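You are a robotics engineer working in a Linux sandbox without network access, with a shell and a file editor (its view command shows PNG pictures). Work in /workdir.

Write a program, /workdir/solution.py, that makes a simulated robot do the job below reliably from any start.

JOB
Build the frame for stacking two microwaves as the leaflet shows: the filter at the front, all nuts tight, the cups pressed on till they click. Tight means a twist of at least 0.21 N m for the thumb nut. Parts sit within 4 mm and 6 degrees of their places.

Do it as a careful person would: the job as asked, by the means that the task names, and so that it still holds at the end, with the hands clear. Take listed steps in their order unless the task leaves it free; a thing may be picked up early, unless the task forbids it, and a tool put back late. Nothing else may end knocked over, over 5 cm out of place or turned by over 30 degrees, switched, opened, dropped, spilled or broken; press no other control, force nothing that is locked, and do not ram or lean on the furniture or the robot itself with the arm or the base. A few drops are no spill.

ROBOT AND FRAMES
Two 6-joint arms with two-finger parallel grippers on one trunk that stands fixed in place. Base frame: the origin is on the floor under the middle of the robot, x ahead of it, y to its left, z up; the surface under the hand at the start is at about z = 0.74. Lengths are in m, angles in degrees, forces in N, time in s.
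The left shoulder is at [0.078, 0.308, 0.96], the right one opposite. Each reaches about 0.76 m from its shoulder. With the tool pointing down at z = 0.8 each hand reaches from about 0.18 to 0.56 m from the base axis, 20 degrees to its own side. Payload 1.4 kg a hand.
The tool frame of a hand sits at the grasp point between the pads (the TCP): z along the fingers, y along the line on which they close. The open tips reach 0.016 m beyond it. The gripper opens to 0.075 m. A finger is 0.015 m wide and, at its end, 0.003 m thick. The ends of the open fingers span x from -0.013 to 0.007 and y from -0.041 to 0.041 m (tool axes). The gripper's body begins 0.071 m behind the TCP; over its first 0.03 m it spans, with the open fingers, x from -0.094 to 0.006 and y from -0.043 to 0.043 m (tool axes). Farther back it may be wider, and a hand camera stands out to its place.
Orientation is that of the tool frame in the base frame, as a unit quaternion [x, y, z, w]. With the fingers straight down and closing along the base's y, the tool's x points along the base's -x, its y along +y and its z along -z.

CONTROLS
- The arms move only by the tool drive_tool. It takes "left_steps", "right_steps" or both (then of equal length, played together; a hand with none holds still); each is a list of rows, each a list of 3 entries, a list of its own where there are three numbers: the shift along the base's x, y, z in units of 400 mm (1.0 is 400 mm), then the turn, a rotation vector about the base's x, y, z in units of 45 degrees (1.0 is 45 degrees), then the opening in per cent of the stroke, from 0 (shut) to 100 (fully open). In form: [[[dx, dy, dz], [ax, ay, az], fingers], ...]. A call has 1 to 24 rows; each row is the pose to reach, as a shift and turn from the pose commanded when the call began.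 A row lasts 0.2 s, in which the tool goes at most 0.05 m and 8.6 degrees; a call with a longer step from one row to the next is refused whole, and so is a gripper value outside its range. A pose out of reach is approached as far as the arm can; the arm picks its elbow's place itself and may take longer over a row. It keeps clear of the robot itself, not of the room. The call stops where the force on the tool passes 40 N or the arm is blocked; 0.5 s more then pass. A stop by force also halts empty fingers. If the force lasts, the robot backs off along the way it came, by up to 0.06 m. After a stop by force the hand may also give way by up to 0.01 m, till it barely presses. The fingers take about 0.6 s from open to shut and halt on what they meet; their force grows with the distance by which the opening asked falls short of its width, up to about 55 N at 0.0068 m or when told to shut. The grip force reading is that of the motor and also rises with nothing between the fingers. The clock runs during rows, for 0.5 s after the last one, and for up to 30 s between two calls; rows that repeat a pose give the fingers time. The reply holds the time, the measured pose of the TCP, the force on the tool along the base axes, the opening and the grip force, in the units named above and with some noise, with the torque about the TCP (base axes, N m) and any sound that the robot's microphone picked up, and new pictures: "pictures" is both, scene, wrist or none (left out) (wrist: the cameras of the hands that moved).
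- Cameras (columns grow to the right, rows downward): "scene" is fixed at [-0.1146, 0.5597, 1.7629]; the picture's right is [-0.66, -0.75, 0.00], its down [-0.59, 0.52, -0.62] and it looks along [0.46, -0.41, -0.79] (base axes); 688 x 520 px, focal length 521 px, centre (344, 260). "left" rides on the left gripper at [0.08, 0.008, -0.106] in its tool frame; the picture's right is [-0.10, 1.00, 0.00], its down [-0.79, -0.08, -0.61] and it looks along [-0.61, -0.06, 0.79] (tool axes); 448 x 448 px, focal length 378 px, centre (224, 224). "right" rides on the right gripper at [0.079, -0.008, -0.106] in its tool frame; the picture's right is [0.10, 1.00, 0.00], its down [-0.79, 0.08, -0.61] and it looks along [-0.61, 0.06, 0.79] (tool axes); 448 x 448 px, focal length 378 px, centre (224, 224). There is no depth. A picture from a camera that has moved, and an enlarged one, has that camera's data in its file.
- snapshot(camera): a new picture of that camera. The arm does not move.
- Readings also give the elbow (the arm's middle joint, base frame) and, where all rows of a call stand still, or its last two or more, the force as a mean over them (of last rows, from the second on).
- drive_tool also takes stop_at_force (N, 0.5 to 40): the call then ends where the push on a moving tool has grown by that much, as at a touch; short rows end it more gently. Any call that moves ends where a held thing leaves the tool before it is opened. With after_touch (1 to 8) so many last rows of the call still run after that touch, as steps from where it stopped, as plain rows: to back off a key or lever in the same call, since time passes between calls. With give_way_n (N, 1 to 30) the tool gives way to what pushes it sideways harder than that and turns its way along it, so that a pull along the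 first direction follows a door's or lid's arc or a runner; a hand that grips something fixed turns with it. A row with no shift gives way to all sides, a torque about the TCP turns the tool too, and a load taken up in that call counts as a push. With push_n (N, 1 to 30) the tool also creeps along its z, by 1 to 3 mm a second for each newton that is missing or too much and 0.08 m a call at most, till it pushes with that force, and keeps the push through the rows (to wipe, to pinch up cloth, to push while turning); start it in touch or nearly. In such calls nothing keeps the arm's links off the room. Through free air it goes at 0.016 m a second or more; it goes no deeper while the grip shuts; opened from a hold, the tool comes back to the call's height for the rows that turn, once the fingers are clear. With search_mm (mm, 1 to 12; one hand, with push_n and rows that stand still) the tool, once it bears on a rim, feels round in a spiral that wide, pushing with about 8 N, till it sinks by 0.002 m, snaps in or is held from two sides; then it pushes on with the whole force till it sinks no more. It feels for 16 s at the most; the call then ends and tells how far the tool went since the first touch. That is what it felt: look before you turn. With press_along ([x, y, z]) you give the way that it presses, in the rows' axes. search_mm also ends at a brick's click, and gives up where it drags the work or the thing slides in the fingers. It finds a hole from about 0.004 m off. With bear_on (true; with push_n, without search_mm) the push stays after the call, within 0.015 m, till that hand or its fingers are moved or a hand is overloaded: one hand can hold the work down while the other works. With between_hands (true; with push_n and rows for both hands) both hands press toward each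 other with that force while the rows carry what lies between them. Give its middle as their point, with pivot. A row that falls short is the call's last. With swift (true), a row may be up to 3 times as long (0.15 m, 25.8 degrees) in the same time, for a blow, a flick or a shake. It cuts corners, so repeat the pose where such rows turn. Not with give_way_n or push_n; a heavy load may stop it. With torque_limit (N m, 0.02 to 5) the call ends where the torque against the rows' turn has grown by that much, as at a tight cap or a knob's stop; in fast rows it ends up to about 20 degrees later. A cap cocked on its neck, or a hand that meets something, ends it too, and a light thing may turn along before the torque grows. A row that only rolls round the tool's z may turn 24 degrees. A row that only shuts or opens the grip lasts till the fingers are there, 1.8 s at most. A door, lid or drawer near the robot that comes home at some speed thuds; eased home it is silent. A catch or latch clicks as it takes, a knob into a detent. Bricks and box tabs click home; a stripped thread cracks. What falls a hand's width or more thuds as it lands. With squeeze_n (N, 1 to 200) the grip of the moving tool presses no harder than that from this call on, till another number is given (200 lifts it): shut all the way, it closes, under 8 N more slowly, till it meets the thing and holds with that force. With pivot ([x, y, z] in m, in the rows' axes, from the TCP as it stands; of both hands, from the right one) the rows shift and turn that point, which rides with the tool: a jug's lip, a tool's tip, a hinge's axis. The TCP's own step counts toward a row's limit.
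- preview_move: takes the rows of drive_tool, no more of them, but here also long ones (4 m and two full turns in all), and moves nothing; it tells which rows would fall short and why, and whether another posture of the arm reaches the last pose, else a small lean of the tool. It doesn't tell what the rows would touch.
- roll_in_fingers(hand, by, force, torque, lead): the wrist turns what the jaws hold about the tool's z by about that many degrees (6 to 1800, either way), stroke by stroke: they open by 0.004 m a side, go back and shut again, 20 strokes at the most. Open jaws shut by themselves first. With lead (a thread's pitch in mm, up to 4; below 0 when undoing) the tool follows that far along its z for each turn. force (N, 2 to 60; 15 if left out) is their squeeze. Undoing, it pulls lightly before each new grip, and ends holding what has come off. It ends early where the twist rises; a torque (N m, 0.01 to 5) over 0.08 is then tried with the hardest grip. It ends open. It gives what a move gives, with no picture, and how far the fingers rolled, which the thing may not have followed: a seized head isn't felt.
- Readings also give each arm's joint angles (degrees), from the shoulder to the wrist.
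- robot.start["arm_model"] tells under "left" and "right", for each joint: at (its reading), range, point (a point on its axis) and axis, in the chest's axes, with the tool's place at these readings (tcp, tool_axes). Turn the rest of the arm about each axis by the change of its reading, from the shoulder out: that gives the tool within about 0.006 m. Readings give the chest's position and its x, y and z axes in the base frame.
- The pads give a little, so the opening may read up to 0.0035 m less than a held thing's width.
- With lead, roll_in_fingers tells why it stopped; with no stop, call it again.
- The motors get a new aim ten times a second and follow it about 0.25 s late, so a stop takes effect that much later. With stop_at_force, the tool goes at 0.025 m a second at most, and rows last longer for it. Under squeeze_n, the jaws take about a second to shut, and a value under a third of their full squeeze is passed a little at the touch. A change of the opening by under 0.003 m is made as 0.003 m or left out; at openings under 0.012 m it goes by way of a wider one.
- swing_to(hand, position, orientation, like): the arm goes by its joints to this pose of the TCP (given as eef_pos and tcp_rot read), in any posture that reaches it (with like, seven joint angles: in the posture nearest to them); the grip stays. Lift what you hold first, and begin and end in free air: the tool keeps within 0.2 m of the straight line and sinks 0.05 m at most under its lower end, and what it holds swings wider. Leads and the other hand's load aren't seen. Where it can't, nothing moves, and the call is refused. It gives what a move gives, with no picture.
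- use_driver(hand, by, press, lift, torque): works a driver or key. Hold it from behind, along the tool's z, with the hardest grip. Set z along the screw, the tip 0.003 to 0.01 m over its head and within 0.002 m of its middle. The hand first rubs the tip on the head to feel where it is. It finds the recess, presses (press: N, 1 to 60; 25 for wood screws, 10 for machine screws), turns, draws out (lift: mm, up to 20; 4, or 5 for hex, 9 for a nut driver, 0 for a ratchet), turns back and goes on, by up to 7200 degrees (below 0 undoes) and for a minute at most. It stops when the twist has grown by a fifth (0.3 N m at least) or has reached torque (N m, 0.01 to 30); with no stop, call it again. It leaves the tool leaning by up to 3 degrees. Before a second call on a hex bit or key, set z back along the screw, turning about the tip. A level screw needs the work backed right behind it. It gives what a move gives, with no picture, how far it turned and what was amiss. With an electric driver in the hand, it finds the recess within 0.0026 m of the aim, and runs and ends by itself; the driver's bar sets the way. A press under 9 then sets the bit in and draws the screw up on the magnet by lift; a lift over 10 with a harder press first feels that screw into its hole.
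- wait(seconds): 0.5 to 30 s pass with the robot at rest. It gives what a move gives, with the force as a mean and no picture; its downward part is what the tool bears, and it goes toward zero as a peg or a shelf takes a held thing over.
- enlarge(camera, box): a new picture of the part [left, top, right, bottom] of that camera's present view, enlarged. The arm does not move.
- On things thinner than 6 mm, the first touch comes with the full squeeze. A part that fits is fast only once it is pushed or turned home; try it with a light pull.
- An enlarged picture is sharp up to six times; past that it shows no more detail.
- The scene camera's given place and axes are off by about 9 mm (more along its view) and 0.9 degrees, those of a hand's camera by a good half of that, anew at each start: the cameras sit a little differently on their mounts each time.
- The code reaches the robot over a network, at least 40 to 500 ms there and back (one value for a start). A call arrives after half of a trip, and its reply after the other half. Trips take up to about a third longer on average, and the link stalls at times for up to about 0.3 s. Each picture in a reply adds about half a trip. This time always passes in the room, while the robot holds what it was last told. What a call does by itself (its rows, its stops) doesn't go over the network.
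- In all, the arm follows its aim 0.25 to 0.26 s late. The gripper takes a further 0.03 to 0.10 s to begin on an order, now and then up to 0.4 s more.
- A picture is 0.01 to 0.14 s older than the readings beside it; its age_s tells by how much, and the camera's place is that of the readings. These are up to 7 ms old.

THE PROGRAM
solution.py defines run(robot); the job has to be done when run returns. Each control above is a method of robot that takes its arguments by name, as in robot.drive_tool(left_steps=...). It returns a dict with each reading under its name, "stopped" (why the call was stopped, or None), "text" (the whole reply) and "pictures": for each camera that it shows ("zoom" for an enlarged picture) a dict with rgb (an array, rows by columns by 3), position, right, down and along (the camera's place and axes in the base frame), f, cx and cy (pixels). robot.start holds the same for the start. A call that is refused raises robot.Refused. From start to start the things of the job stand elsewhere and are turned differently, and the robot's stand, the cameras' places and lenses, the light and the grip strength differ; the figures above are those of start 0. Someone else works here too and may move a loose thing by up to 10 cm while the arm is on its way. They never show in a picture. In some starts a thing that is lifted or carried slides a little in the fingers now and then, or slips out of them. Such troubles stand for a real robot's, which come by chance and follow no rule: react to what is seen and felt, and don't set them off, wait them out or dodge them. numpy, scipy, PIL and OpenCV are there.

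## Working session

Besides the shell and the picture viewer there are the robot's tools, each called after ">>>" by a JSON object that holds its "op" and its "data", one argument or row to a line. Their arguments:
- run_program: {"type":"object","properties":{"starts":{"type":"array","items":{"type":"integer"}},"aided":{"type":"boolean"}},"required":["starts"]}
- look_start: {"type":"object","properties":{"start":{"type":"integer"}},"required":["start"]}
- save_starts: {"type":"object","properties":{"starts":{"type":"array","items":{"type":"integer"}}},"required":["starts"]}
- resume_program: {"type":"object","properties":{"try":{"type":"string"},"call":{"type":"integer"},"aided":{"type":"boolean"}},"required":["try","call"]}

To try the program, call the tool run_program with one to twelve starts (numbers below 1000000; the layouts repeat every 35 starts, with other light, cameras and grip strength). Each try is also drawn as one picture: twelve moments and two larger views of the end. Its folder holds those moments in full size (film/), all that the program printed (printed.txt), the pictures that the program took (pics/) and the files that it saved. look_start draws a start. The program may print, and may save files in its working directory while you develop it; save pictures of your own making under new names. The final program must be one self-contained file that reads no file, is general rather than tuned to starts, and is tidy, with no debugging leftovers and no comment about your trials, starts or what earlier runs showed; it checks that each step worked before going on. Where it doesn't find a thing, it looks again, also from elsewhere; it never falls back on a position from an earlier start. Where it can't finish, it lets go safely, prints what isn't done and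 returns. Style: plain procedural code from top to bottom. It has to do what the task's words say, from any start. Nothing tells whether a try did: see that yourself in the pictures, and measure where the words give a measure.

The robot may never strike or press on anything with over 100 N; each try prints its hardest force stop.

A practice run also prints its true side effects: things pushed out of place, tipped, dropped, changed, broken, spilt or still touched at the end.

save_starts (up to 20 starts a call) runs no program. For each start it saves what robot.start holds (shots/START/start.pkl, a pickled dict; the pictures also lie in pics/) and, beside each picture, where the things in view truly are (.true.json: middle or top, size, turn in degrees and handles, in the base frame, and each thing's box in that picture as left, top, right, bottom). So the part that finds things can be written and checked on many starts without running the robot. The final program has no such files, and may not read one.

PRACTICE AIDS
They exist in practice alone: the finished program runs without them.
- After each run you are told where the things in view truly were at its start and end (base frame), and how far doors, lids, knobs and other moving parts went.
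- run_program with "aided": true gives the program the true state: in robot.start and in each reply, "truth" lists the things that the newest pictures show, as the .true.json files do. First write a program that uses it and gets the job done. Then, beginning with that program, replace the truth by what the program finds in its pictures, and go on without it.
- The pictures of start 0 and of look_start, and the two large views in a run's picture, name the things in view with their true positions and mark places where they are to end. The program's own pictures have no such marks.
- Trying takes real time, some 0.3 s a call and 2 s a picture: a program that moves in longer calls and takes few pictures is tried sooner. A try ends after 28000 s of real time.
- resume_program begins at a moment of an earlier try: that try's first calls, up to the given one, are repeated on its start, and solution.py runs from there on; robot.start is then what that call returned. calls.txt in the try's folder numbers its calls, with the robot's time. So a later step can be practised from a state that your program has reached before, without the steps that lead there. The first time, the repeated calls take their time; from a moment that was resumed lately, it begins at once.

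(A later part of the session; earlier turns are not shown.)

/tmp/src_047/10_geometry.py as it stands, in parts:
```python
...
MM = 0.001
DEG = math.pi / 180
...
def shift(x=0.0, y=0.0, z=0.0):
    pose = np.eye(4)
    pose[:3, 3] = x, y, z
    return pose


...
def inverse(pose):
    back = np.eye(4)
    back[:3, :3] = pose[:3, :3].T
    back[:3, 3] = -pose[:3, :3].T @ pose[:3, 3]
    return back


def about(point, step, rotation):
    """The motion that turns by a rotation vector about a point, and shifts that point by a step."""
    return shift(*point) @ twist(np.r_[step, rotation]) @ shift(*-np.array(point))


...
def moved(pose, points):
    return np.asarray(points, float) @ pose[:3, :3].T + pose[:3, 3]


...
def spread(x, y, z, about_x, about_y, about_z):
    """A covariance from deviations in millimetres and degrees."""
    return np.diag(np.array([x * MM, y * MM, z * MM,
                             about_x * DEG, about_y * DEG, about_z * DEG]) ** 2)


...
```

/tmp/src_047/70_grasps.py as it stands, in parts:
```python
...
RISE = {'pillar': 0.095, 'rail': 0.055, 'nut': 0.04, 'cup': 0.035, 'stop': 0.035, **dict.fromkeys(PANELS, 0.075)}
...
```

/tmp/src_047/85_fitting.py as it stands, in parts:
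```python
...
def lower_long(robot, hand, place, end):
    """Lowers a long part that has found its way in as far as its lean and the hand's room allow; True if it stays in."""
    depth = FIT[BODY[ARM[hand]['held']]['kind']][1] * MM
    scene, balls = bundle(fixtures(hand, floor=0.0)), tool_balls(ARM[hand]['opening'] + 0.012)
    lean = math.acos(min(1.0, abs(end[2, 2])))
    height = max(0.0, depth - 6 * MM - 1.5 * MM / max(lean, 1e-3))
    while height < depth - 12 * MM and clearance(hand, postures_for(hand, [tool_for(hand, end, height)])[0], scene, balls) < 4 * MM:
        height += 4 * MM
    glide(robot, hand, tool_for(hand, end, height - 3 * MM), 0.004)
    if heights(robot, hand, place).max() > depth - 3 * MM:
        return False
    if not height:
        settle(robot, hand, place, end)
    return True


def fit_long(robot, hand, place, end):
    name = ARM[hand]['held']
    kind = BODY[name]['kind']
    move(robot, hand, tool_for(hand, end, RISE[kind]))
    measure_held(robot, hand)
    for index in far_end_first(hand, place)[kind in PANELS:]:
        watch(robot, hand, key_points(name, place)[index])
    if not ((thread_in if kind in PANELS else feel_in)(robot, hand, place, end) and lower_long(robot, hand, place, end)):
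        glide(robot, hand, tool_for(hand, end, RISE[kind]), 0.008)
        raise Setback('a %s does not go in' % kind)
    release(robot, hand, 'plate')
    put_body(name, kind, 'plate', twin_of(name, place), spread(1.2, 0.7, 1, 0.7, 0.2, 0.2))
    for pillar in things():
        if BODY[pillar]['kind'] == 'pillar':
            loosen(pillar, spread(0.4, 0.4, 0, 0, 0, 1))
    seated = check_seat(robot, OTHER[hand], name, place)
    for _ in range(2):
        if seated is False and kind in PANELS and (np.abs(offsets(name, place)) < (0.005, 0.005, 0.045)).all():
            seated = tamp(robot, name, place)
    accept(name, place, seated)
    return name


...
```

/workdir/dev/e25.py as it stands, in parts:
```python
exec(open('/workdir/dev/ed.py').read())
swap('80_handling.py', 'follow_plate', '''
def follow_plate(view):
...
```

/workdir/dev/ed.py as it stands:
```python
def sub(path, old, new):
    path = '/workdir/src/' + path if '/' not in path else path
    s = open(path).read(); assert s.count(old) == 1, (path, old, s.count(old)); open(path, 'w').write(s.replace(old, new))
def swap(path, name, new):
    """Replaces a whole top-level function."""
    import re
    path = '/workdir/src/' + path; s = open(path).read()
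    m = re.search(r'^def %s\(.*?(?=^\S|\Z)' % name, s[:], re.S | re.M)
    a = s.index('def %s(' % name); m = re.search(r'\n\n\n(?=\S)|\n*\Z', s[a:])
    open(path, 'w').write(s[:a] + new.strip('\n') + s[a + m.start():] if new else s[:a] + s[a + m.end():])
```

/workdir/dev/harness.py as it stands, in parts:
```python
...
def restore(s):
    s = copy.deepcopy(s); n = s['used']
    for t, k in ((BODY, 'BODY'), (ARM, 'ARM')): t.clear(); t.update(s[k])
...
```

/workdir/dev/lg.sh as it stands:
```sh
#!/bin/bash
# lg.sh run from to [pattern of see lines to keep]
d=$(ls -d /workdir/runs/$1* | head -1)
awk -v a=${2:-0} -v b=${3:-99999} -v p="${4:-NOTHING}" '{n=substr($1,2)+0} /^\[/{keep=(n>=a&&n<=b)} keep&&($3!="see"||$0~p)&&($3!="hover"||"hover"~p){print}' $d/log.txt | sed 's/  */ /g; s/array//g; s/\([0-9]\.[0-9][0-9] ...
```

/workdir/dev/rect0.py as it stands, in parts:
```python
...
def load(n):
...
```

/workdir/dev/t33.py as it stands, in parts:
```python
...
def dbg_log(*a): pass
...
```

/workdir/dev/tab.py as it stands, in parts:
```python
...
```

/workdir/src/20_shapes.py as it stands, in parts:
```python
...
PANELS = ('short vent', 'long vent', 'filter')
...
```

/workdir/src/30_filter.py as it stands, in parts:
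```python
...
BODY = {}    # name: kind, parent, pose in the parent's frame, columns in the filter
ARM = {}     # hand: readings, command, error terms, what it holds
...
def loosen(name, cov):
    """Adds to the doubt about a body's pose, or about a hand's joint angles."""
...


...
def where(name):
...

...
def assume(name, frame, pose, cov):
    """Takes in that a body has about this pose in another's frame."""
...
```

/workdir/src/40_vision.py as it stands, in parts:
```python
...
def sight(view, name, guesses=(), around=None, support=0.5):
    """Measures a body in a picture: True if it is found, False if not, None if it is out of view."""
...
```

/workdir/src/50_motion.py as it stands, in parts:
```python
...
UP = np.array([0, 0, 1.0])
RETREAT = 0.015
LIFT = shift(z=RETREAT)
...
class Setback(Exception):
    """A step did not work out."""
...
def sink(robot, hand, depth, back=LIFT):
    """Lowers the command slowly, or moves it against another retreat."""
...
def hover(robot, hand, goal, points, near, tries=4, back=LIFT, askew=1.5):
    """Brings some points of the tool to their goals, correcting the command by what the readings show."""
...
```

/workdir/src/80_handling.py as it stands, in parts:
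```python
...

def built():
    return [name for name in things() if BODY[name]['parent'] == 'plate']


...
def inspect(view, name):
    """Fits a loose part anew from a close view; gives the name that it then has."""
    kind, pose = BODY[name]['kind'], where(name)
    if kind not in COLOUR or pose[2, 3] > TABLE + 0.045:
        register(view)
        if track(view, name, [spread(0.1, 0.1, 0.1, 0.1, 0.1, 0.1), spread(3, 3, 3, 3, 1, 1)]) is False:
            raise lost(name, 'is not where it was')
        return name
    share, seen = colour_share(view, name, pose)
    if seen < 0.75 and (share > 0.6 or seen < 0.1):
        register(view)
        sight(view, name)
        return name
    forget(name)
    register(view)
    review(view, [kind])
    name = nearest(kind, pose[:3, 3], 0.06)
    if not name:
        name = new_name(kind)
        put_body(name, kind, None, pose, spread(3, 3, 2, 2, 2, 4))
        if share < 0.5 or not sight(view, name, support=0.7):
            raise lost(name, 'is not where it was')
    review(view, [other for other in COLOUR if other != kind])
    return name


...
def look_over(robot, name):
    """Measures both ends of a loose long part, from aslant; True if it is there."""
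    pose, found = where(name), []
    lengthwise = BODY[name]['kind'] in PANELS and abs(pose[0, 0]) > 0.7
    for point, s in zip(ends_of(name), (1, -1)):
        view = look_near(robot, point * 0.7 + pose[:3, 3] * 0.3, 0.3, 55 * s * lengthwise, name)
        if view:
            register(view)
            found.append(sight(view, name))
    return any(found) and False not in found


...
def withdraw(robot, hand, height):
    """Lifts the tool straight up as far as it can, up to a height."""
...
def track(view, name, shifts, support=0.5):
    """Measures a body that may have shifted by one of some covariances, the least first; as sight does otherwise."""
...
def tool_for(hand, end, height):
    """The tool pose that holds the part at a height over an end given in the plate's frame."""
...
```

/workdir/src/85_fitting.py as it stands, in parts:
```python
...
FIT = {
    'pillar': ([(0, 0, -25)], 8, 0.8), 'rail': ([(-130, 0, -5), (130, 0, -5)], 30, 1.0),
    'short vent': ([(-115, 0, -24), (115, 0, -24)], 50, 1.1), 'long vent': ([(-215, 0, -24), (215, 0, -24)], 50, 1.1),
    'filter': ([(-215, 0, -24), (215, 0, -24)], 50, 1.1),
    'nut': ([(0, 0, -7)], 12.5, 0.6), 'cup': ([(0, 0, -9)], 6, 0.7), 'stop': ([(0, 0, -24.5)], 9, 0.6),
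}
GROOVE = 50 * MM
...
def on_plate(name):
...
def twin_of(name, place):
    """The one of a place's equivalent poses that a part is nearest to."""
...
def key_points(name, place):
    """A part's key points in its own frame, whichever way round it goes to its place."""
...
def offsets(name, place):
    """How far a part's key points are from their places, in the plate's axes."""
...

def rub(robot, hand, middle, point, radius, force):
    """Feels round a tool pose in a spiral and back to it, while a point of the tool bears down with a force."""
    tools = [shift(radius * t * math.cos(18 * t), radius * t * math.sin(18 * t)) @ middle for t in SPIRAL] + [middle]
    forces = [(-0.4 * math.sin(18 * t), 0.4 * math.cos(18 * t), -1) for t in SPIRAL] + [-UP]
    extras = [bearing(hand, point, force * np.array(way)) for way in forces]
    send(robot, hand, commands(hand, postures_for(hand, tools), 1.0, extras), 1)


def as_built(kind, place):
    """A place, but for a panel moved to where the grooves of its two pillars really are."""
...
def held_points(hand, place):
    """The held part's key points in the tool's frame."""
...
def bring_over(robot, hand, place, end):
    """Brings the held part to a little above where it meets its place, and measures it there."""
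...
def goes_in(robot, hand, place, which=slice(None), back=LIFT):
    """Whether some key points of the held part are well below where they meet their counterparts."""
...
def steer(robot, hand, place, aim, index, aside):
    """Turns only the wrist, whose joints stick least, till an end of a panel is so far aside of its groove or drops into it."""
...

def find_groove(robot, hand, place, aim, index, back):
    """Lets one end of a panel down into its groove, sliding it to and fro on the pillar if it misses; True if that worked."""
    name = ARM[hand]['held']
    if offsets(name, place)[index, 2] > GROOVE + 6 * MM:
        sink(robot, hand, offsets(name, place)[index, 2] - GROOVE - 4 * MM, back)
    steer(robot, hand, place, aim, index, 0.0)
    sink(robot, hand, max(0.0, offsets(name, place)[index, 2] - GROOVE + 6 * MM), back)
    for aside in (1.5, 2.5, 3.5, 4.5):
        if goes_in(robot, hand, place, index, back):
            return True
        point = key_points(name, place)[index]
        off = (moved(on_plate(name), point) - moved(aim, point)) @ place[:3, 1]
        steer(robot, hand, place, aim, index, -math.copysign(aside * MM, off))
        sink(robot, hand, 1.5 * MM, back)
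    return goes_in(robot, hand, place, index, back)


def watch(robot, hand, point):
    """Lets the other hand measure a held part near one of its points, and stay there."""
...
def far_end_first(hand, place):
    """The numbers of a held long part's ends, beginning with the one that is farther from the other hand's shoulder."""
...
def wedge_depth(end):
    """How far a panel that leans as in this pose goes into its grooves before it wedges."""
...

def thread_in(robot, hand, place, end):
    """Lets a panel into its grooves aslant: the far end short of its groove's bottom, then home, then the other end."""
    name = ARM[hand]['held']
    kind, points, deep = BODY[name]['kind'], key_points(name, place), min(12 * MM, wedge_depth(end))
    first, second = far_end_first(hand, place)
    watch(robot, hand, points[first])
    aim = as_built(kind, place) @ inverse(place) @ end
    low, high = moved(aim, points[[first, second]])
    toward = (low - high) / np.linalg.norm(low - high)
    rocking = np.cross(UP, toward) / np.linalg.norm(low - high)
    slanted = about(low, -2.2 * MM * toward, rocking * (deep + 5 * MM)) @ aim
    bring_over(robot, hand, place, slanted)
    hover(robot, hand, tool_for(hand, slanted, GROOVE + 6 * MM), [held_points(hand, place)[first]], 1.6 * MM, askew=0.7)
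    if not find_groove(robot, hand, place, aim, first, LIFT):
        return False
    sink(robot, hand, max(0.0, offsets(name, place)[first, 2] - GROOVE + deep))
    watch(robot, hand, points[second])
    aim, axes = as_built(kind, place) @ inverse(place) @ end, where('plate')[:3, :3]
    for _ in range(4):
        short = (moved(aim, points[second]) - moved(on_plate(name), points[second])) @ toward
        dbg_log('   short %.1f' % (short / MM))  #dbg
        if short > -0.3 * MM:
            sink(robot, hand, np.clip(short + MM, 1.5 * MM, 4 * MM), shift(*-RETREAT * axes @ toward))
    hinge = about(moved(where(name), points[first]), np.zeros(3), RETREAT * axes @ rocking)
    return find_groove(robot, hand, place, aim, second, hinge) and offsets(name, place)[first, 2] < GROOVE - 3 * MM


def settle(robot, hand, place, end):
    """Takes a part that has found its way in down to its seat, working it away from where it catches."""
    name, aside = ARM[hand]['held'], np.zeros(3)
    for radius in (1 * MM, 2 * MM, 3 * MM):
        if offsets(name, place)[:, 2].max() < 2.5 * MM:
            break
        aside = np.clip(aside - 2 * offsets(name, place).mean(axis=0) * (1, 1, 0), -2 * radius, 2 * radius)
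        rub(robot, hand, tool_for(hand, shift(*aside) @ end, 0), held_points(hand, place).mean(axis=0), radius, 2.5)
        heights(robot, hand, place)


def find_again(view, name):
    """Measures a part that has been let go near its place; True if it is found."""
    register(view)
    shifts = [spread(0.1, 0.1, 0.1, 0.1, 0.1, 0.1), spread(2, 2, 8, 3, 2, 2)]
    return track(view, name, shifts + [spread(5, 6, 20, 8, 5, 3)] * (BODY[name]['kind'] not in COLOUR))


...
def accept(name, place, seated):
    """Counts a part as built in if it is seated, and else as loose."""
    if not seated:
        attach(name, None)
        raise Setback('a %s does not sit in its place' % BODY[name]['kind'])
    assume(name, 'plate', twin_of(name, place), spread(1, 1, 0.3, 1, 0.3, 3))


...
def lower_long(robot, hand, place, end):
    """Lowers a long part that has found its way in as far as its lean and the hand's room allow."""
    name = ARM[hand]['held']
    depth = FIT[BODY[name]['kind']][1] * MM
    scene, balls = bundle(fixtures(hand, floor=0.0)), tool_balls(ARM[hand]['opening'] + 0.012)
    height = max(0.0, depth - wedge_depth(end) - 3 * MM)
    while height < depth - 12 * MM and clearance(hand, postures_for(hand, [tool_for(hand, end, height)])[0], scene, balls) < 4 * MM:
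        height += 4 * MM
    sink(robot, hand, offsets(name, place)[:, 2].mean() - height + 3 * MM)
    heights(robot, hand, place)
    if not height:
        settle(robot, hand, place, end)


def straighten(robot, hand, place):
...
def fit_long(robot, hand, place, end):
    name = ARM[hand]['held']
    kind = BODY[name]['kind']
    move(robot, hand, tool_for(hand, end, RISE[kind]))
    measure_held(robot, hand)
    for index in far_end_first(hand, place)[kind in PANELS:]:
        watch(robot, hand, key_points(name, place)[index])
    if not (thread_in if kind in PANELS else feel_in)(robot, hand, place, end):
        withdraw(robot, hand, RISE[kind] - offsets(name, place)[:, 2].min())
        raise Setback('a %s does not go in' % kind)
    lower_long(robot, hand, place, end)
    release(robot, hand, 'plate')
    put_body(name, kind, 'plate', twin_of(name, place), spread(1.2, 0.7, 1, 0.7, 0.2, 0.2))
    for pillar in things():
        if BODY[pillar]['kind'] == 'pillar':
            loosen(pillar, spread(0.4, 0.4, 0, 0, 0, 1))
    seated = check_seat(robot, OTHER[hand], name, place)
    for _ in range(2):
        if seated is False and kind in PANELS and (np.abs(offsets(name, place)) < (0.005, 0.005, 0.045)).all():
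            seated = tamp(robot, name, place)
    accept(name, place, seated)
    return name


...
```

View /workdir/m.png

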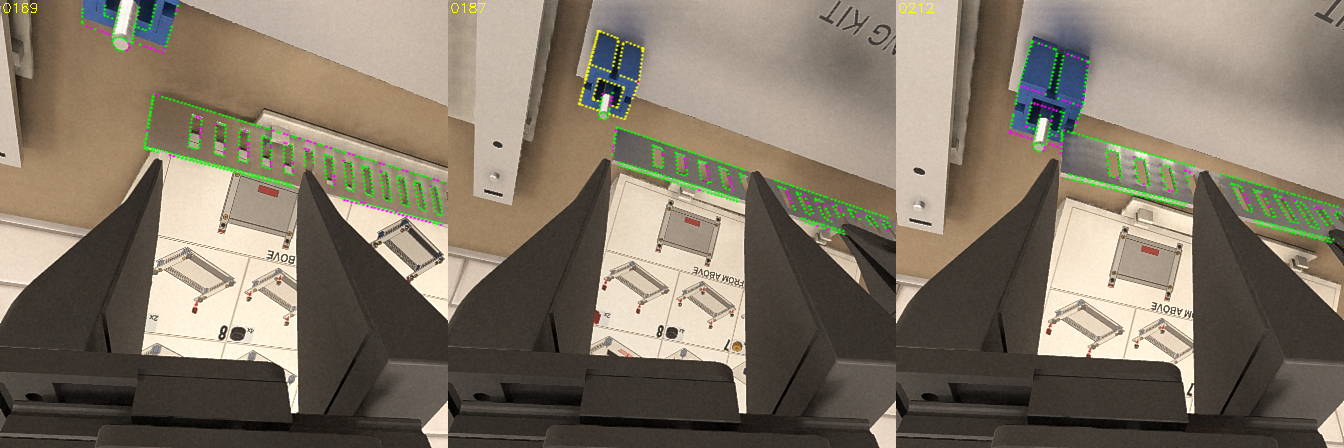

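```bash
cd /workdir && cat > dev/t42.py <<'EOF'
exec(open('/workdir/dev/lib.py').read())
for d in sorted(_g.glob('/workdir/runs/048*')):
    for f in sorted(_g.glob(d+'/ck/*_5_*'))+sorted(_g.glob(d+'/ck/*_9_*')):
        restore(pickle.load(open(f,'rb'))['state'])
        print(d[-7:],os.path.basename(f)[-16:-4],' | '.join('%s y%.1f'%(((np.abs(on_plate(n)[:3,3])-(.13,.23,.028))/MM).round(1),(math.atan2(on_plate(n)[1,0],on_plate(n)[0,0])/DEG+45)%90-45) for n in built() if BODY[n]['kind']=='pillar'))
EOF
python3 dev/t42.py; bash dev/lg.sh 048_start37 300 347 | grep -v steer | tail -22;  bash dev/lg.sh 048_start43 580 633 | grep -v steer | tail -22
```

```text
start35 _5_long_vent [ 0.8 -0.2  0.7] y-0.1 | [-1.8  0.2  0.5] y0.1 | [0.3 1.  0.1] y0.1 | [-0.9  2.1  0.1] y-0.6
start35 t7194_9_rail [ 0.7 -0.5  0.9] y-0.9 | [-0.4  0.3  0.6] y-0.3 | [0.1 0.8 0.5] y-1.8 | [0.8 0.8 1. ] y1.4
start37 _5_long_vent [ 2.5 -0.1  0.6] y0.1 | [-0.9 -0.1  0. ] y0.2 | [-0.   0.1  0.4] y0.2 | [-0.7  0.4 -0. ] y0.3
start37 t7856_9_rail [0.7 0.5 1.1] y-0.8 | [-0.1  1.3 -0.5] y-0.3 | [1.3 0.2 0.9] y1.3 | [0.2 0.7 0.5] y0.6
start38 _5_long_vent [ 0.7 -0.6  0.1] y0.4 | [-0.2  0.3  0.1] y0.1 | [-0.3  0.1  0.6] y1.5 | [-1.2  0.6  0.1] y-0.1
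start38 t7792_9_rail [ 1.1 -0.4  0.6] y1.0 | [-0.5  0.4  0.4] y0.1 | [-0.2  0.2  0.4] y0.3 | [-0.6  0.6  0. ] y-1.1
start39 _5_long_vent [0.7 0.4 0.2] y-0.1 | [-0.  -0.3  0.2] y-0.2 | [ 0.2 -0.   0.2] y-0.0 | [-0.5 -0.   0.1] y-0.5
start39 t6734_9_rail [0.5 0.5 0.5] y0.8 | [-0.2 -0.6  0.1] y0.1 | [-0.1  0.9  0.6] y-1.0 | [ 0.2 -0.   0.3] y0.9
start40 _5_long_vent [-0.1  0.6  0.3] y0.2 | [0.4 0.8 0.1] y0.4 | [0.6 0.1 0.1] y-0.0 | [-0.6 -0.3  0.1] y0.1
start40 t8362_9_rail [-0.2  0.5  0.6] y0.2 | [ 0.7 -0.3  0.6] y-0.9 | [0.8 0.  0.5] y0.2 | [ 0.2  0.1 -0. ] y0.4
start41 _5_long_vent [ 0.4  0.4 -0.2] y-0.2 | [-0.2  0.7 -0.1] y-0.3 | [1.7 0.3 0.5] y-0.2 | [-0.3  0.7  0.3] y-0.6
start43 _5_long_vent [ 0.4 -0.1  0.2] y0.1 | [-1.   0.8  0.1] y0.0 | [ 2.6 -0.6  1.3] y0.1 | [-0.7 -0.1  0.1] y-0.2
start43 10473_9_rail [0.3 0.3 0.3] y-0.6 | [0.6 0.2 0.4] y-0.5 | [ 0.6 -0.5  1.3] y-1.0 | [0.2 0.  0.4] y1.2
[300 568s] at [[-3.1, -1.0, 76.6], [-3.9, 2.3, 57.5]] [ 0.3 -0.5 -1. ]
[305 577s] at [[-1.2, -2.4, 64.1], [-1.9, 1.1, 47.2]] [ 0.1 0.3 -0.5]
[307 580s] at [[-2.3, -2.6, 59.2], [-3.0, 0.8, 42.0]] [0.3 0.8 0. ]
[310 585s] short 1.2
[311 587s] short 2.0
[312 588s] short -0.3
[312 588s] short -0.3
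[314 591s] at [[-2.7, -2.4, 52.4], [-3.2, 0.9, 37.6]] [3.6 0. 4.1]
[322 599s] at [[-3.3, 0.5, 52.7], [-3.9, -0.4, 36.5]] [ 0.3 -0.4 3.5]
[330 608s] at [[-4.0, -2.3, 51.7], [-4.6, 1.3, 35.9]] [3.1 0.5 3.5]
[338 616s] at [[-5.1, 0.8, 53.0], [-5.9, -0.0, 34.5]] [2.5 0.4 3. ]
[346 624s] at [[-5.2, -2.3, 51.5], [-6.1, 0.2, 31.0]] [2.7 0.7 4.2]
[347 626s] SETBACK a short vent does not go in
[580 928s] lifted [-3.66 1.55 -9.02] [ 0.95 3.01 -3.03] [ 0.3 0.1 -2.4]
[588 942s] at [[-2.9, -0.3, 70.4], [-2.4, -0.5, 56.3]] [ 1.4 -2. -1.7]
[594 951s] at [[1.6, -3.4, 66.3], [-0.2, -3.8, 48.3]] [ 0.1 -0.3 0.3]
[596 954s] at [[1.5, -2.4, 61.3], [-1.1, -2.7, 44.5]] [-2.5 2.2 0.5]
[599 958s] short 3.2
[600 960s] short 0.5
[601 961s] short -1.0
[601 961s] short -1.0
[603 964s] at [[-1.0, 0.6, 50.1], [-1.3, 0.3, 35.0]] [-1.7 1. 0.3]
[608 969s] at [[2.0, -0.7, 49.5], [-1.7, -1.0, 34.3]] [-0.8 1.5 0.8]
[615 976s] at [[-1.8, -2.0, 50.9], [-0.8, -2.4, 33.8]] [-1.4 0.6 0.3]
[623 985s] at [[3.4, -2.6, 49.7], [-1.6, -3.0, 33.3]] [0.1 1.2 1.2]
[631 993s] at [[0.6, -4.1, 51.0], [1.1, -4.5, 32.0]] [-1.3 1.6 0.8]
[632 995s] SETBACK a filter does not go in
```

```bash
cd /workdir && cat > dev/e26.py <<'EOF'
exec(open('/workdir/dev/ed.py').read())
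swap('85_fitting.py', 'find_groove', '''
def rocking(hand, place, index):
    """The retreat that lifts one end of a held panel about the other."""
    hinge, end = moved(where(hand), held_points(hand, place)[[1 - index, index]])
    return about(hinge, np.zeros(3), RETREAT * np.cross(end - hinge, UP) / np.sum((end - hinge) ** 2))


def draw_in(robot, hand, place, aim, index, tries):
    """Moves a panel along itself till an end of it no longer reaches beyond the bottom of its groove."""
    name = ARM[hand]['held']
    point = key_points(name, place)[index]
    outward = aim[:3, 0] * np.sign(point[0])
    for _ in range(tries):
        beyond = (moved(on_plate(name), point) - moved(aim, point)) @ outward
        dbg_log('   beyond %.1f' % (beyond / MM))  #dbg
        if beyond < -0.3 * MM:
            return
        sink(robot, hand, np.clip(beyond + MM, 1.5 * MM, 4 * MM), shift(*RETREAT * where('plate')[:3, :3] @ outward))


def find_groove(robot, hand, place, aim, index, back):
    """Lets one end of a panel down into its groove, sliding it to and fro on the pillar if it misses; True if that worked."""
    name = ARM[hand]['held']
    if offsets(name, place)[index, 2] > GROOVE + 6 * MM:
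        sink(robot, hand, offsets(name, place)[index, 2] - GROOVE - 4 * MM, back)
    draw_in(robot, hand, place, aim, index, 3)
    steer(robot, hand, place, aim, index, 0.0)
    sink(robot, hand, max(0.0, offsets(name, place)[index, 2] - GROOVE + 6 * MM), back)
    for aside in (1.5, 2.5, 3.5, 4.5):
        if goes_in(robot, hand, place, index, back):
            return True
        other_depth = GROOVE - offsets(name, place)[1 - index, 2]
        if other_depth > 12 * MM:
            sink(robot, hand, 9 * MM - other_depth, rocking(hand, place, 1 - index))
        draw_in(robot, hand, place, aim, index, 1)
        point = key_points(name, place)[index]
        off = (moved(on_plate(name), point) - moved(aim, point)) @ place[:3, 1]
        steer(robot, hand, place, aim, index, -math.copysign(aside * MM, off))
        sink(robot, hand, 1.5 * MM, back)
    return goes_in(robot, hand, place, index, back)
''')
swap('85_fitting.py', 'thread_in', '''
def thread_in(robot, hand, place, end):
    """Lets a panel into its grooves aslant: the far end short of its groove's bottom, then home, then the other end."""
    name = ARM[hand]['held']
    kind, points, deep = BODY[name]['kind'], key_points(name, place), min(10 * MM, wedge_depth(end) - MM)
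    first, second = far_end_first(hand, place)
    watch(robot, hand, points[first])
    aim = as_built(kind, place) @ inverse(place) @ end
    low, high = moved(aim, points[[first, second]])
    length = np.linalg.norm(high - low)
    slanted = about(low, 2.2 * MM * (high - low) / length, np.cross(high - low, UP) * (deep + 7 * MM) / length ** 2) @ aim
    bring_over(robot, hand, place, slanted)
    hover(robot, hand, tool_for(hand, slanted, GROOVE + 6 * MM), [held_points(hand, place)[first]], 1.6 * MM, askew=0.7)
    if not find_groove(robot, hand, place, aim, first, LIFT):
        return False
    draw_in(robot, hand, place, aim, second, 2)
    sink(robot, hand, max(0.0, offsets(name, place)[first, 2] - GROOVE + deep))
    watch(robot, hand, points[second])
    aim = as_built(kind, place) @ inverse(place) @ end
    return find_groove(robot, hand, place, aim, second, rocking(hand, place, second)) and is_engaged(name, place)
''')
sub('85_fitting.py', '''def rub(robot''', '''def is_engaged(name, place):
    """Whether all key points of a part are in their counterparts."""
    return bool((offsets(name, place) < (1, 1, (FIT[BODY[name]['kind']][1] - 3) * MM)).all()
                and np.abs(offsets(name, place)[:, :2]).max() < 7 * MM)


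def rub(robot''')
sub('85_fitting.py', '''    return bool((offsets(name, place) < (1, 1, (FIT[BODY[name]['kind']][1] - 3) * MM)).all()
                and np.abs(offsets(name, place)[:, :2]).max() < 7 * MM)
''', '''    off = offsets(name, place)
    return bool(off[:, 2].max() < (FIT[BODY[name]['kind']][1] - 3) * MM and np.abs(off[:, :2]).max() < 7 * MM)
''')
sub('85_fitting.py', '''        if offsets(name, place)[:, 2].max() < 2.5 * MM:
            break
        aside''', '''        if offsets(name, place)[:, 2].max() < 2.5 * MM or not is_engaged(name, place):
            break
        aside''')
sub('85_fitting.py', '''    """Lowers a long part that has found its way in as far as its lean and the hand's room allow."""''',
 '''    """Lowers a long part that has found its way in as far as its lean and the hand's room allow; True if it stays in."""''')
sub('85_fitting.py', '''    if not height:
        settle(robot, hand, place, end)
''', '''    if not height:
        settle(robot, hand, place, end)
    return is_engaged(name, place)
''')
sub('85_fitting.py', '''    if not (thread_in if kind in PANELS else feel_in)(robot, hand, place, end):
        withdraw(robot, hand, RISE[kind] - offsets(name, place)[:, 2].min())
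        raise Setback('a %s does not go in' % kind)
    lower_long(robot, hand, place, end)
''', '''    if not ((thread_in if kind in PANELS else feel_in)(robot, hand, place, end) and lower_long(robot, hand, place, end)):
        withdraw(robot, hand, RISE[kind] - offsets(name, place)[:, 2].min())
        raise Setback('a %s does not go in' % kind)
''')
sub('85_fitting.py', '''    assume(name, 'plate', twin_of(name, place), spread(1, 1, 0.3, 1, 0.3, 3))
''', '''    loosen(name, spread(2, 2, 2, 1, 1, 0))
    assume(name, 'plate', twin_of(name, place), spread(0.7, 0.7, 0.2, 0.5, 0.3, 3))
''')
EOF
python3 dev/e26.py; bash dev/lg.sh 048_start38 425 520 "rail" | head -70; grep -m3 -n "long \|PARTS" runs/048_start38/log.txt | cut -c1-200; grep "PARTS" runs/048_start38/log.txt | cut -c1-900
```

```text
[430 855s] long rail 0.53 [ 0.47 -0.20 0.76]
[432 858s] see 0432 right rail 2 OK sup 0.99 n 236 sur 2.5 (-0.01 0.10 3.10 | 1.85 -1.44 -0.10) 
[434 861s] see 0434 right rail 2 BAD sup 0.95 n 191 sur 6.6 (-0.60 0.00 -2.48 | 0.71 1.20 0.14) 
[440 870s] long rail 0.55 [ 0.47 -0.20 0.76]
[442 873s] see 0442 right rail 2 OK sup 0.98 n 238 sur 1.9 (-0.05 -0.22 1.27 | 1.62 -1.13 -0.11) 
[444 876s] see 0444 right rail 2 BAD sup 0.98 n 192 sur 6.1 (-0.48 -0.01 -1.59 | 0.86 1.09 0.11) 
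[444 876s] SETBACK no rail is to be found
[450 885s] long rail 0.58 [ 0.47 -0.20 0.76]
[452 888s] see 0452 right rail 2 OK sup 0.99 n 236 sur 2.6 (0.38 0.08 1.88 | 1.56 -1.65 -0.10) 
[454 891s] see 0454 right rail 2 BAD sup 0.99 n 194 sur 7.3 (-0.67 0.11 -2.45 | 0.85 1.37 0.09) 
[460 901s] long rail 0.48 [ 0.47 -0.20 0.76]
[462 904s] see 0462 right rail 2 OK sup 0.99 n 232 sur 2.5 (-0.12 0.41 2.75 | 1.94 -1.50 0.17) 
[464 907s] see 0464 right rail 2 BAD sup 0.92 n 182 sur 6.1 (-0.59 0.22 -2.68 | 0.55 1.20 0.10) 
[470 916s] long rail 0.57 [ 0.47 -0.20 0.76 ]
[472 920s] see 0472 right rail 2 OK sup 0.98 n 241 sur 2.5 (-0.48 -0.15 2.99 | 1.74 -1.51 -0.04) 
[474 922s] see 0474 right rail 2 BAD sup 0.99 n 196 sur 7.0 (-0.57 0.09 -2.15 | 0.92 1.29 0.16) 
[474 922s] SETBACK no rail is to be found
[480 932s] long rail 0.57 [ 0.47 -0.20 0.76]
[482 935s] see 0482 right rail 2 OK sup 0.98 n 240 sur 2.5 (-0.38 -0.26 2.60 | 1.87 -1.49 -0.06) 
[484 938s] see 0484 right rail 2 BAD sup 0.96 n 191 sur 7.0 (-0.61 0.19 -2.28 | 1.01 1.27 0.13) 
[490 948s] long rail 0.50 [ 0.47 -0.20 0.76 ]
[492 951s] see 0492 right rail 2 OK sup 0.98 n 239 sur 2.7 (-0.37 0.37 3.14 | 1.60 -1.64 0.09) 
[494 953s] see 0494 right rail 2 BAD sup 0.90 n 187 sur 6.5 (-0.54 0.24 -2.34 | 0.99 1.21 0.16) 
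[500 963s] long rail 0.58 [ 0.47 -0.20 0.76]
[502 966s] see 0502 right rail 2 OK sup 0.98 n 239 sur 2.7 (-1.07 -0.04 2.89 | 1.86 -1.60 -0.11) 
[504 968s] see 0504 right rail 2 BAD sup 0.95 n 191 sur 7.2 (-0.65 0.15 -2.61 | 0.85 1.37 0.13) 
[504 968s] SETBACK no rail is to be found
[510 978s] long rail 0.56 [ 0.47 -0.20 0.76]
[512 981s] see 0512 right rail 2 OK sup 0.98 n 242 sur 2.7 (-0.31 -0.25 2.47 | 1.71 -1.73 -0.08) 
[514 983s] see 0514 right rail 2 OK sup 0.90 n 188 sur 5.4 (-0.28 -0.03 -1.51 | 1.05 0.94 0.15) 
[514 983s] grasp rail 2 1 0.6 ('right', 'steep 9', 45, 'lean 0', ([13., 0., 7.]), ([10., 49., 84., 39., 89., 14.]))
[516 986s] see 0516 right rail 2 OK sup 0.95 n 219 sur 2.3 (-3.16 0.52 2.75 | -2.77 1.54 -0.15) rank 1
[516 986s] grasp rail 2 1 0.5 ('right', 'steep 7', 45, 'lean 0', ([13., 0., 2.]), ([11., 51., 81., 42., 92., 15.]))
60:[75 136s] long rail 0.7137730693817138 [0.4442 0.4276 0.7644]
61:[75 136s] long short vent 0.39353633165359503 [0.4511 0.5024 0.772 ]
62:[75 136s] long rail 0.7382627940177917 [ 0.4705 -0.2079  0.7628]
[75 136s] PARTS [4, 4, 4, 2] cup 1 [464, -358, 755] T0; cup 2 [475, -425, 755] T1; cup 3 [460, 659, 756] T0; cup 4 [477, 575, 756] T1; filter 1 [225, 99, 771] T0; long vent 1 [680, 137, 771] T0; nut 1 [375, -445, 754] T1; nut 2 [231, -475, 750] T2; nut 3 [389, 645, 755] T1; nut 4 [325, 647, 754] T2; pillar 1 [363, -522, 765] T1; pillar 2 [751, -271, 766] T1; pillar 3 [245, 556, 763] T0; pillar 4 [345, 761, 765] T1; plate [459, 117, 740] T0; rail 1 [444, 428, 764] T0; rail 2 [471, -208, 763] T0; short vent 1 [451, 502, 772] T0; short vent 2 [472, -282, 773] T0; stop 1 [318, -282, 740] T90; stop 2 [547, 652, 772] T2
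```

```bash
cd /workdir && cat > dev/e27.py <<'EOF'
exec(open('/workdir/dev/ed.py').read())
sub('80_handling.py', '''            found.append(sight(view, name))
''', '''            found.append(track(view, name, NUDGES))
''')
sub('80_handling.py', '''        if track(view, name, [spread(0.1, 0.1, 0.1, 0.1, 0.1, 0.1), spread(3, 3, 3, 3, 1, 1)]) is False:
''', '''        if track(view, name, NUDGES) is False:
''')
sub('80_handling.py', '''def built():''', '''STILL = spread(0.1, 0.1, 0.1, 0.1, 0.1, 0.1)
NUDGES = [STILL, spread(3, 3, 3, 3, 1, 1)]


def built():''')
sub('85_fitting.py', "[spread(0.1, 0.1, 0.1, 0.1, 0.1, 0.1), spread(2, 2, 8, 3, 2, 2)]", "[STILL, spread(2, 2, 8, 3, 2, 2)]")
EOF
python3 dev/e27.py; bash dev/lg.sh 048_start38 40 125 "stop" | grep -v "^\[.*long " | head -60; python3 - <<'EOF'
exec(open('/workdir/dev/lib.py').read())
print([ (t['name'],t['centre'],t.get('tilt')) for t in start_truth(3) if 'stop' in t['name']] if isinstance(start_truth(3),list) else start_truth(3))
EOF
```

```text
[44 80s] see 0044 right stop 1 OK sup 0.76 n 58 sur 1.4 (4.89 -0.36 -4.61 | -1.17 4.54 -0.37) new ['0.97', '0.90', '0.82', '0.75'] share 1.00 seen 1.0
[50 90s] see 0050 right stop 1 BAD sup 0.25 n 67 sur 1.9 (0.03 -0.75 0.57 | -0.07 0.02 -0.11) 
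[50 90s] see 0050 right stop 1 OK sup 0.89 n 87 sur 1.5 (3.61 1.03 -1.89 | -2.37 1.22 9.99) new ['0.85', '0.78', '0.73', '0.70'] share 0.99 seen 1.00 
[50 90s] see 0050 right stop 2 BAD sup 0.51 n 91 sur 1.8 (-0.50 -0.33 1.66 | 6.89 -4.84 10.82) new ['0.69', '0.65', '0.64', '0.56'] share 0.86 seen 0.
[63 115s] see 0063 left stop 2 BAD sup 0.64 n 28 sur 1.6 (0.62 -0.72 -0.78 | -4.32 -6.76 -9.56) new ['0.76', '0.69', '0.67', '0.42'] share 0.91 seen 0
[63 115s] see 0063 left stop 2 BAD sup 0.67 n 21 sur 1.0 (0.63 1.04 0.95 | -7.06 -0.35 2.63) new ['0.76', '0.72', '0.66', '0.43'] share 1.00 seen 0.53
[65 118s] see 0065 left stop 2 OK sup 0.96 n 55 sur 1.0 (0.53 -0.25 -0.04 | -3.45 -6.85 0.50) new ['0.94', '0.87', '0.75', '0.73'] share 1.00 seen 0.9
[67 122s] see 0067 left stop 2 OK sup 0.86 n 56 sur 1.7 (2.15 -1.50 3.10 | -0.01 0.21 0.52) 
[69 126s] see 0069 left stop 2 OK sup 0.99 n 91 sur 2.1 (0.94 1.01 -0.87 | -0.06 -0.31 -0.54) 
[75 136s] PARTS [4, 4, 4, 2] cup 1 [464, -358, 755] T0; cup 2 [475, -425, 755] T1; cup 3 [460, 659, 756] T0; cup 4 [477, 575, 756] T1; filter 1 [225, 
[76 142s] CHECKPOINT 1 pillar real 126
[76 142s] grasp stop 2 2 3.3 ('left', 'steep 47', 35, 'lean 0', ([ 9., 0., 15.]), ([-34., 56., 78., 0., 98., 6.]))
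[76 142s] grasp stop 1 2 inf None
[76 142s] grasp stop 1 216 inf None
[79 164s] see 0079 right stop 1 OK sup 0.86 n 128 sur 1.5 (3.19 -0.97 0.04 | 0.84 -10.16 -2.70) new ['1.00', '0.91', '0.91', '0.90'] share 1.00 seen 1
[79 164s] see 0079 right stop 3 BAD sup 0.46 n 113 sur 2.0 (-0.38 -1.14 6.28 | -3.87 10.50 -5.47) new ['0.85', '0.70', '0.57', '0.45'] share 0.96 seen
[79 164s] grasp stop 1 216 inf None
[81 175s] see 0081 right stop 1 OK sup 0.95 n 133 sur 0.5 (-1.37 -0.36 -1.25 | 1.47 -1.53 -0.00) new ['1.00', '0.92', '0.89', '0.86'] share 0.99 seen 
[81 175s] see 0081 right stop 3 BAD sup 0.33 n 75 sur 0.9 (1.86 -0.97 2.17 | -1.61 -2.50 -4.92) new ['0.80', '0.68', '0.68', '0.55'] share 1.00 seen 1
[81 175s] grasp stop 1 216 inf None
[81 175s] SETBACK a stop is out of reach
[81 175s] grasp pillar 3 8 1.0 ('left', 'steep 22', 40, 'lean 0', ([-0., 0., 13.]), ([-59., 24., 127., 22., 69., -72.]))
[84 188s] grasp pillar 3 8 0.8 ('left', 'steep 22', 40, 'lean 0', ([-0., 0., 13.]), ([-59., 24., 127., 23., 69., -72.]))
[89 198s] closed pillar 3 39.7 of 40.0 30.0 (1.60 -2.21 1.59 | 0.44 0.24 -0.12)
[90 200s] lifted [-2.02 -2.66 -6.60] [-1.36 -2.45 -3.09] [-0.3 0.9 -1.2]
[95 209s] at [[-1.2, -2.1, 19.8]] [ 0. -0.7 0.4]
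[97 214s] at [[-0.6, -0.3, 1.6]] [ 0.4 -0.6 -0.1]
[102 221s] SEATED? pillar 3 True [[0.6, -0.5, 0.6]] 0.50
[103 222s] CHECKPOINT 2 pillar real 228
[103 222s] grasp pillar 4 8 1.1 ('left', 'steep 23', 40, 'lean 0', ([-0., 0., 13.]), ([-58., 60., 63., 35., 97., 15.]))
[105 227s] grasp pillar 4 8 0.9 ('left', 'steep 23', 40, 'lean 0', ([-0., 0., 13.]), ([-58., 60., 63., 35., 97., 15.]))
[109 234s] closed pillar 4 39.9 of 40.0 27.2 (-1.85 1.28 -0.32 | -0.17 -0.23 0.03)
[110 237s] lifted [ -2.08 -3.25 -16.10] [-1.23 0.70 -5.17 ] [ 0.3 1.3 -1.7]
[113 242s] FOLLOW left 0.68 0.68 n 41 sur 0.6 (0.79 0.34 0.41 | 0.03 -0.16 0.08)
[113 242s] FOLLOW plate 0.68 0.71 n 41 sur 1.4 (0.27 -0.04 0.50 | 0.02 -0.23 0.01)
[113 242s] FOLLOW plate 0.68 0.80 n 30 sur 0.8 (-1.68 10.90 0.04 | 0.01 -0.02 -0.71)
[115 246s] at [[-1.7, -1.7, 17.1]] [0.4 0. 2.2]
[117 250s] at [[-0.8, 0.4, 1.2]] [-0.2 -0.1 -0.1]
[122 257s] SEATED? pillar 4 True [[0.3, 0.4, 0.3]] 0.52
[123 258s] CHECKPOINT 3 pillar real 265
[123 258s] grasp pillar 2 8 8.0 ('right', 'steep 53', 49, 'lean 0', ([ 7., 0., 33.]), ([ 4., 71., 50., 7., 98., 6.]))
[('rear stop', [0.534, 0.652, 0.772], 0), ('rear stop', [0.313, -0.279, 0.747], 90)]
```

```bash
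cd /workdir && for r in 0{01..48}; do n=$(ls -d runs/${r}_* 2>/dev/null | wc -l); [ $n -gt 4 ] && echo -n "$r:$n "; done; echo; for d in runs/047* runs/046*; do echo $d $(stat -c '%w' $d/log.txt | cut -c12-19) $(stat -c '%y' $d/log.txt | cut -c12-19) $(grep CHECKPOINT $d/log.txt | tail -1); done; grep -n "stop" runs/048_start38/log.txt | grep -v " see " | tail -12 | cut -c1-170; df -h /workdir | tail -1; free -m
```

```text
016:10 022:6 034:8 041:6 046:6 047:8 048:8 
runs/047_start35 18:53:03 19:20:01 [321 636s] CHECKPOINT 6 short vent real 713
runs/047_start37 18:53:03 19:09:00 [210 395s] CHECKPOINT 6 short vent real 400
runs/047_start38 18:53:28 18:57:09
runs/047_start39 18:53:25 19:08:48 [210 411s] CHECKPOINT 6 short vent real 402
runs/047_start40 18:53:28 19:11:05 [234 500s] CHECKPOINT 6 short vent real 489
runs/047_start41 18:53:27 19:13:06 [356 758s] CHECKPOINT 7 short vent real 753
runs/047_start42 18:53:02 19:45:14 [1183 2403s] CHECKPOINT 20 stop real 3032
runs/047_start44 18:53:04 19:12:58 [219 454s] CHECKPOINT 5 long vent real 446
runs/046_start35 17:48:55 18:19:44 [183 380s] CHECKPOINT 5 long vent real 408
runs/046_start36 17:48:51 18:38:09 [937 2288s] CHECKPOINT 20 stop real 2806
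runs/046_start37 17:48:53 18:35:54 [996 1878s] CHECKPOINT 13 nut real 2558
runs/046_start39 17:49:22 18:09:56 [363 660s] CHECKPOINT 8 filter real 779
runs/046_start41 17:48:52 18:18:44 [482 1074s] CHECKPOINT 10 rail real 1254
runs/046_start44 17:49:19 18:15:48 [345 730s] CHECKPOINT 6 short vent real 778
77:[81 175s] SETBACK a stop is out of reach
258:[225 437s] grasp stop 1 2 inf None
259:[225 437s] grasp stop 1 216 inf None
262:[228 454s] grasp stop 1 216 inf None
265:[230 465s] grasp stop 1 216 inf None
266:[230 465s] SETBACK a stop is out of reach
413:[320 630s] grasp stop 1 2 inf None
414:[320 630s] grasp stop 1 216 inf None
418:[323 648s] grasp stop 1 216 9.1 ('right', 'steep 3', 35, 'lean 0', array([-13.,   0.,  15.]), array([ -2.,  23., 136.,  25.,  91., 100.]))
422:[325 660s] grasp stop 1 216 6.9 ('right', 'steep 1', 35, 'lean 0', array([-13.,   0.,  15.]), array([ -4.,  21., 138.,  21.,  89.,  99.]))
425:[330 670s] closed stop 1 35.5 of 35.2 21.8 (-0.27 1.20 -1.71 | -0.25 -0.27 -0.84)
436:[340 688s] grasp stop 3 2 8.1 ('right', 'steep 59', 37, 'lean 0', array([10., -0., 13.]), array([ 46.,  38., 129., -40., 119.,  18.]))
/dev/vda        252G  7.6G   74G  10% /
               total        used        free      shared  buff/cache   available
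Mem:            3984         382        3260          13         604        3601
Swap:              0           0           0
```

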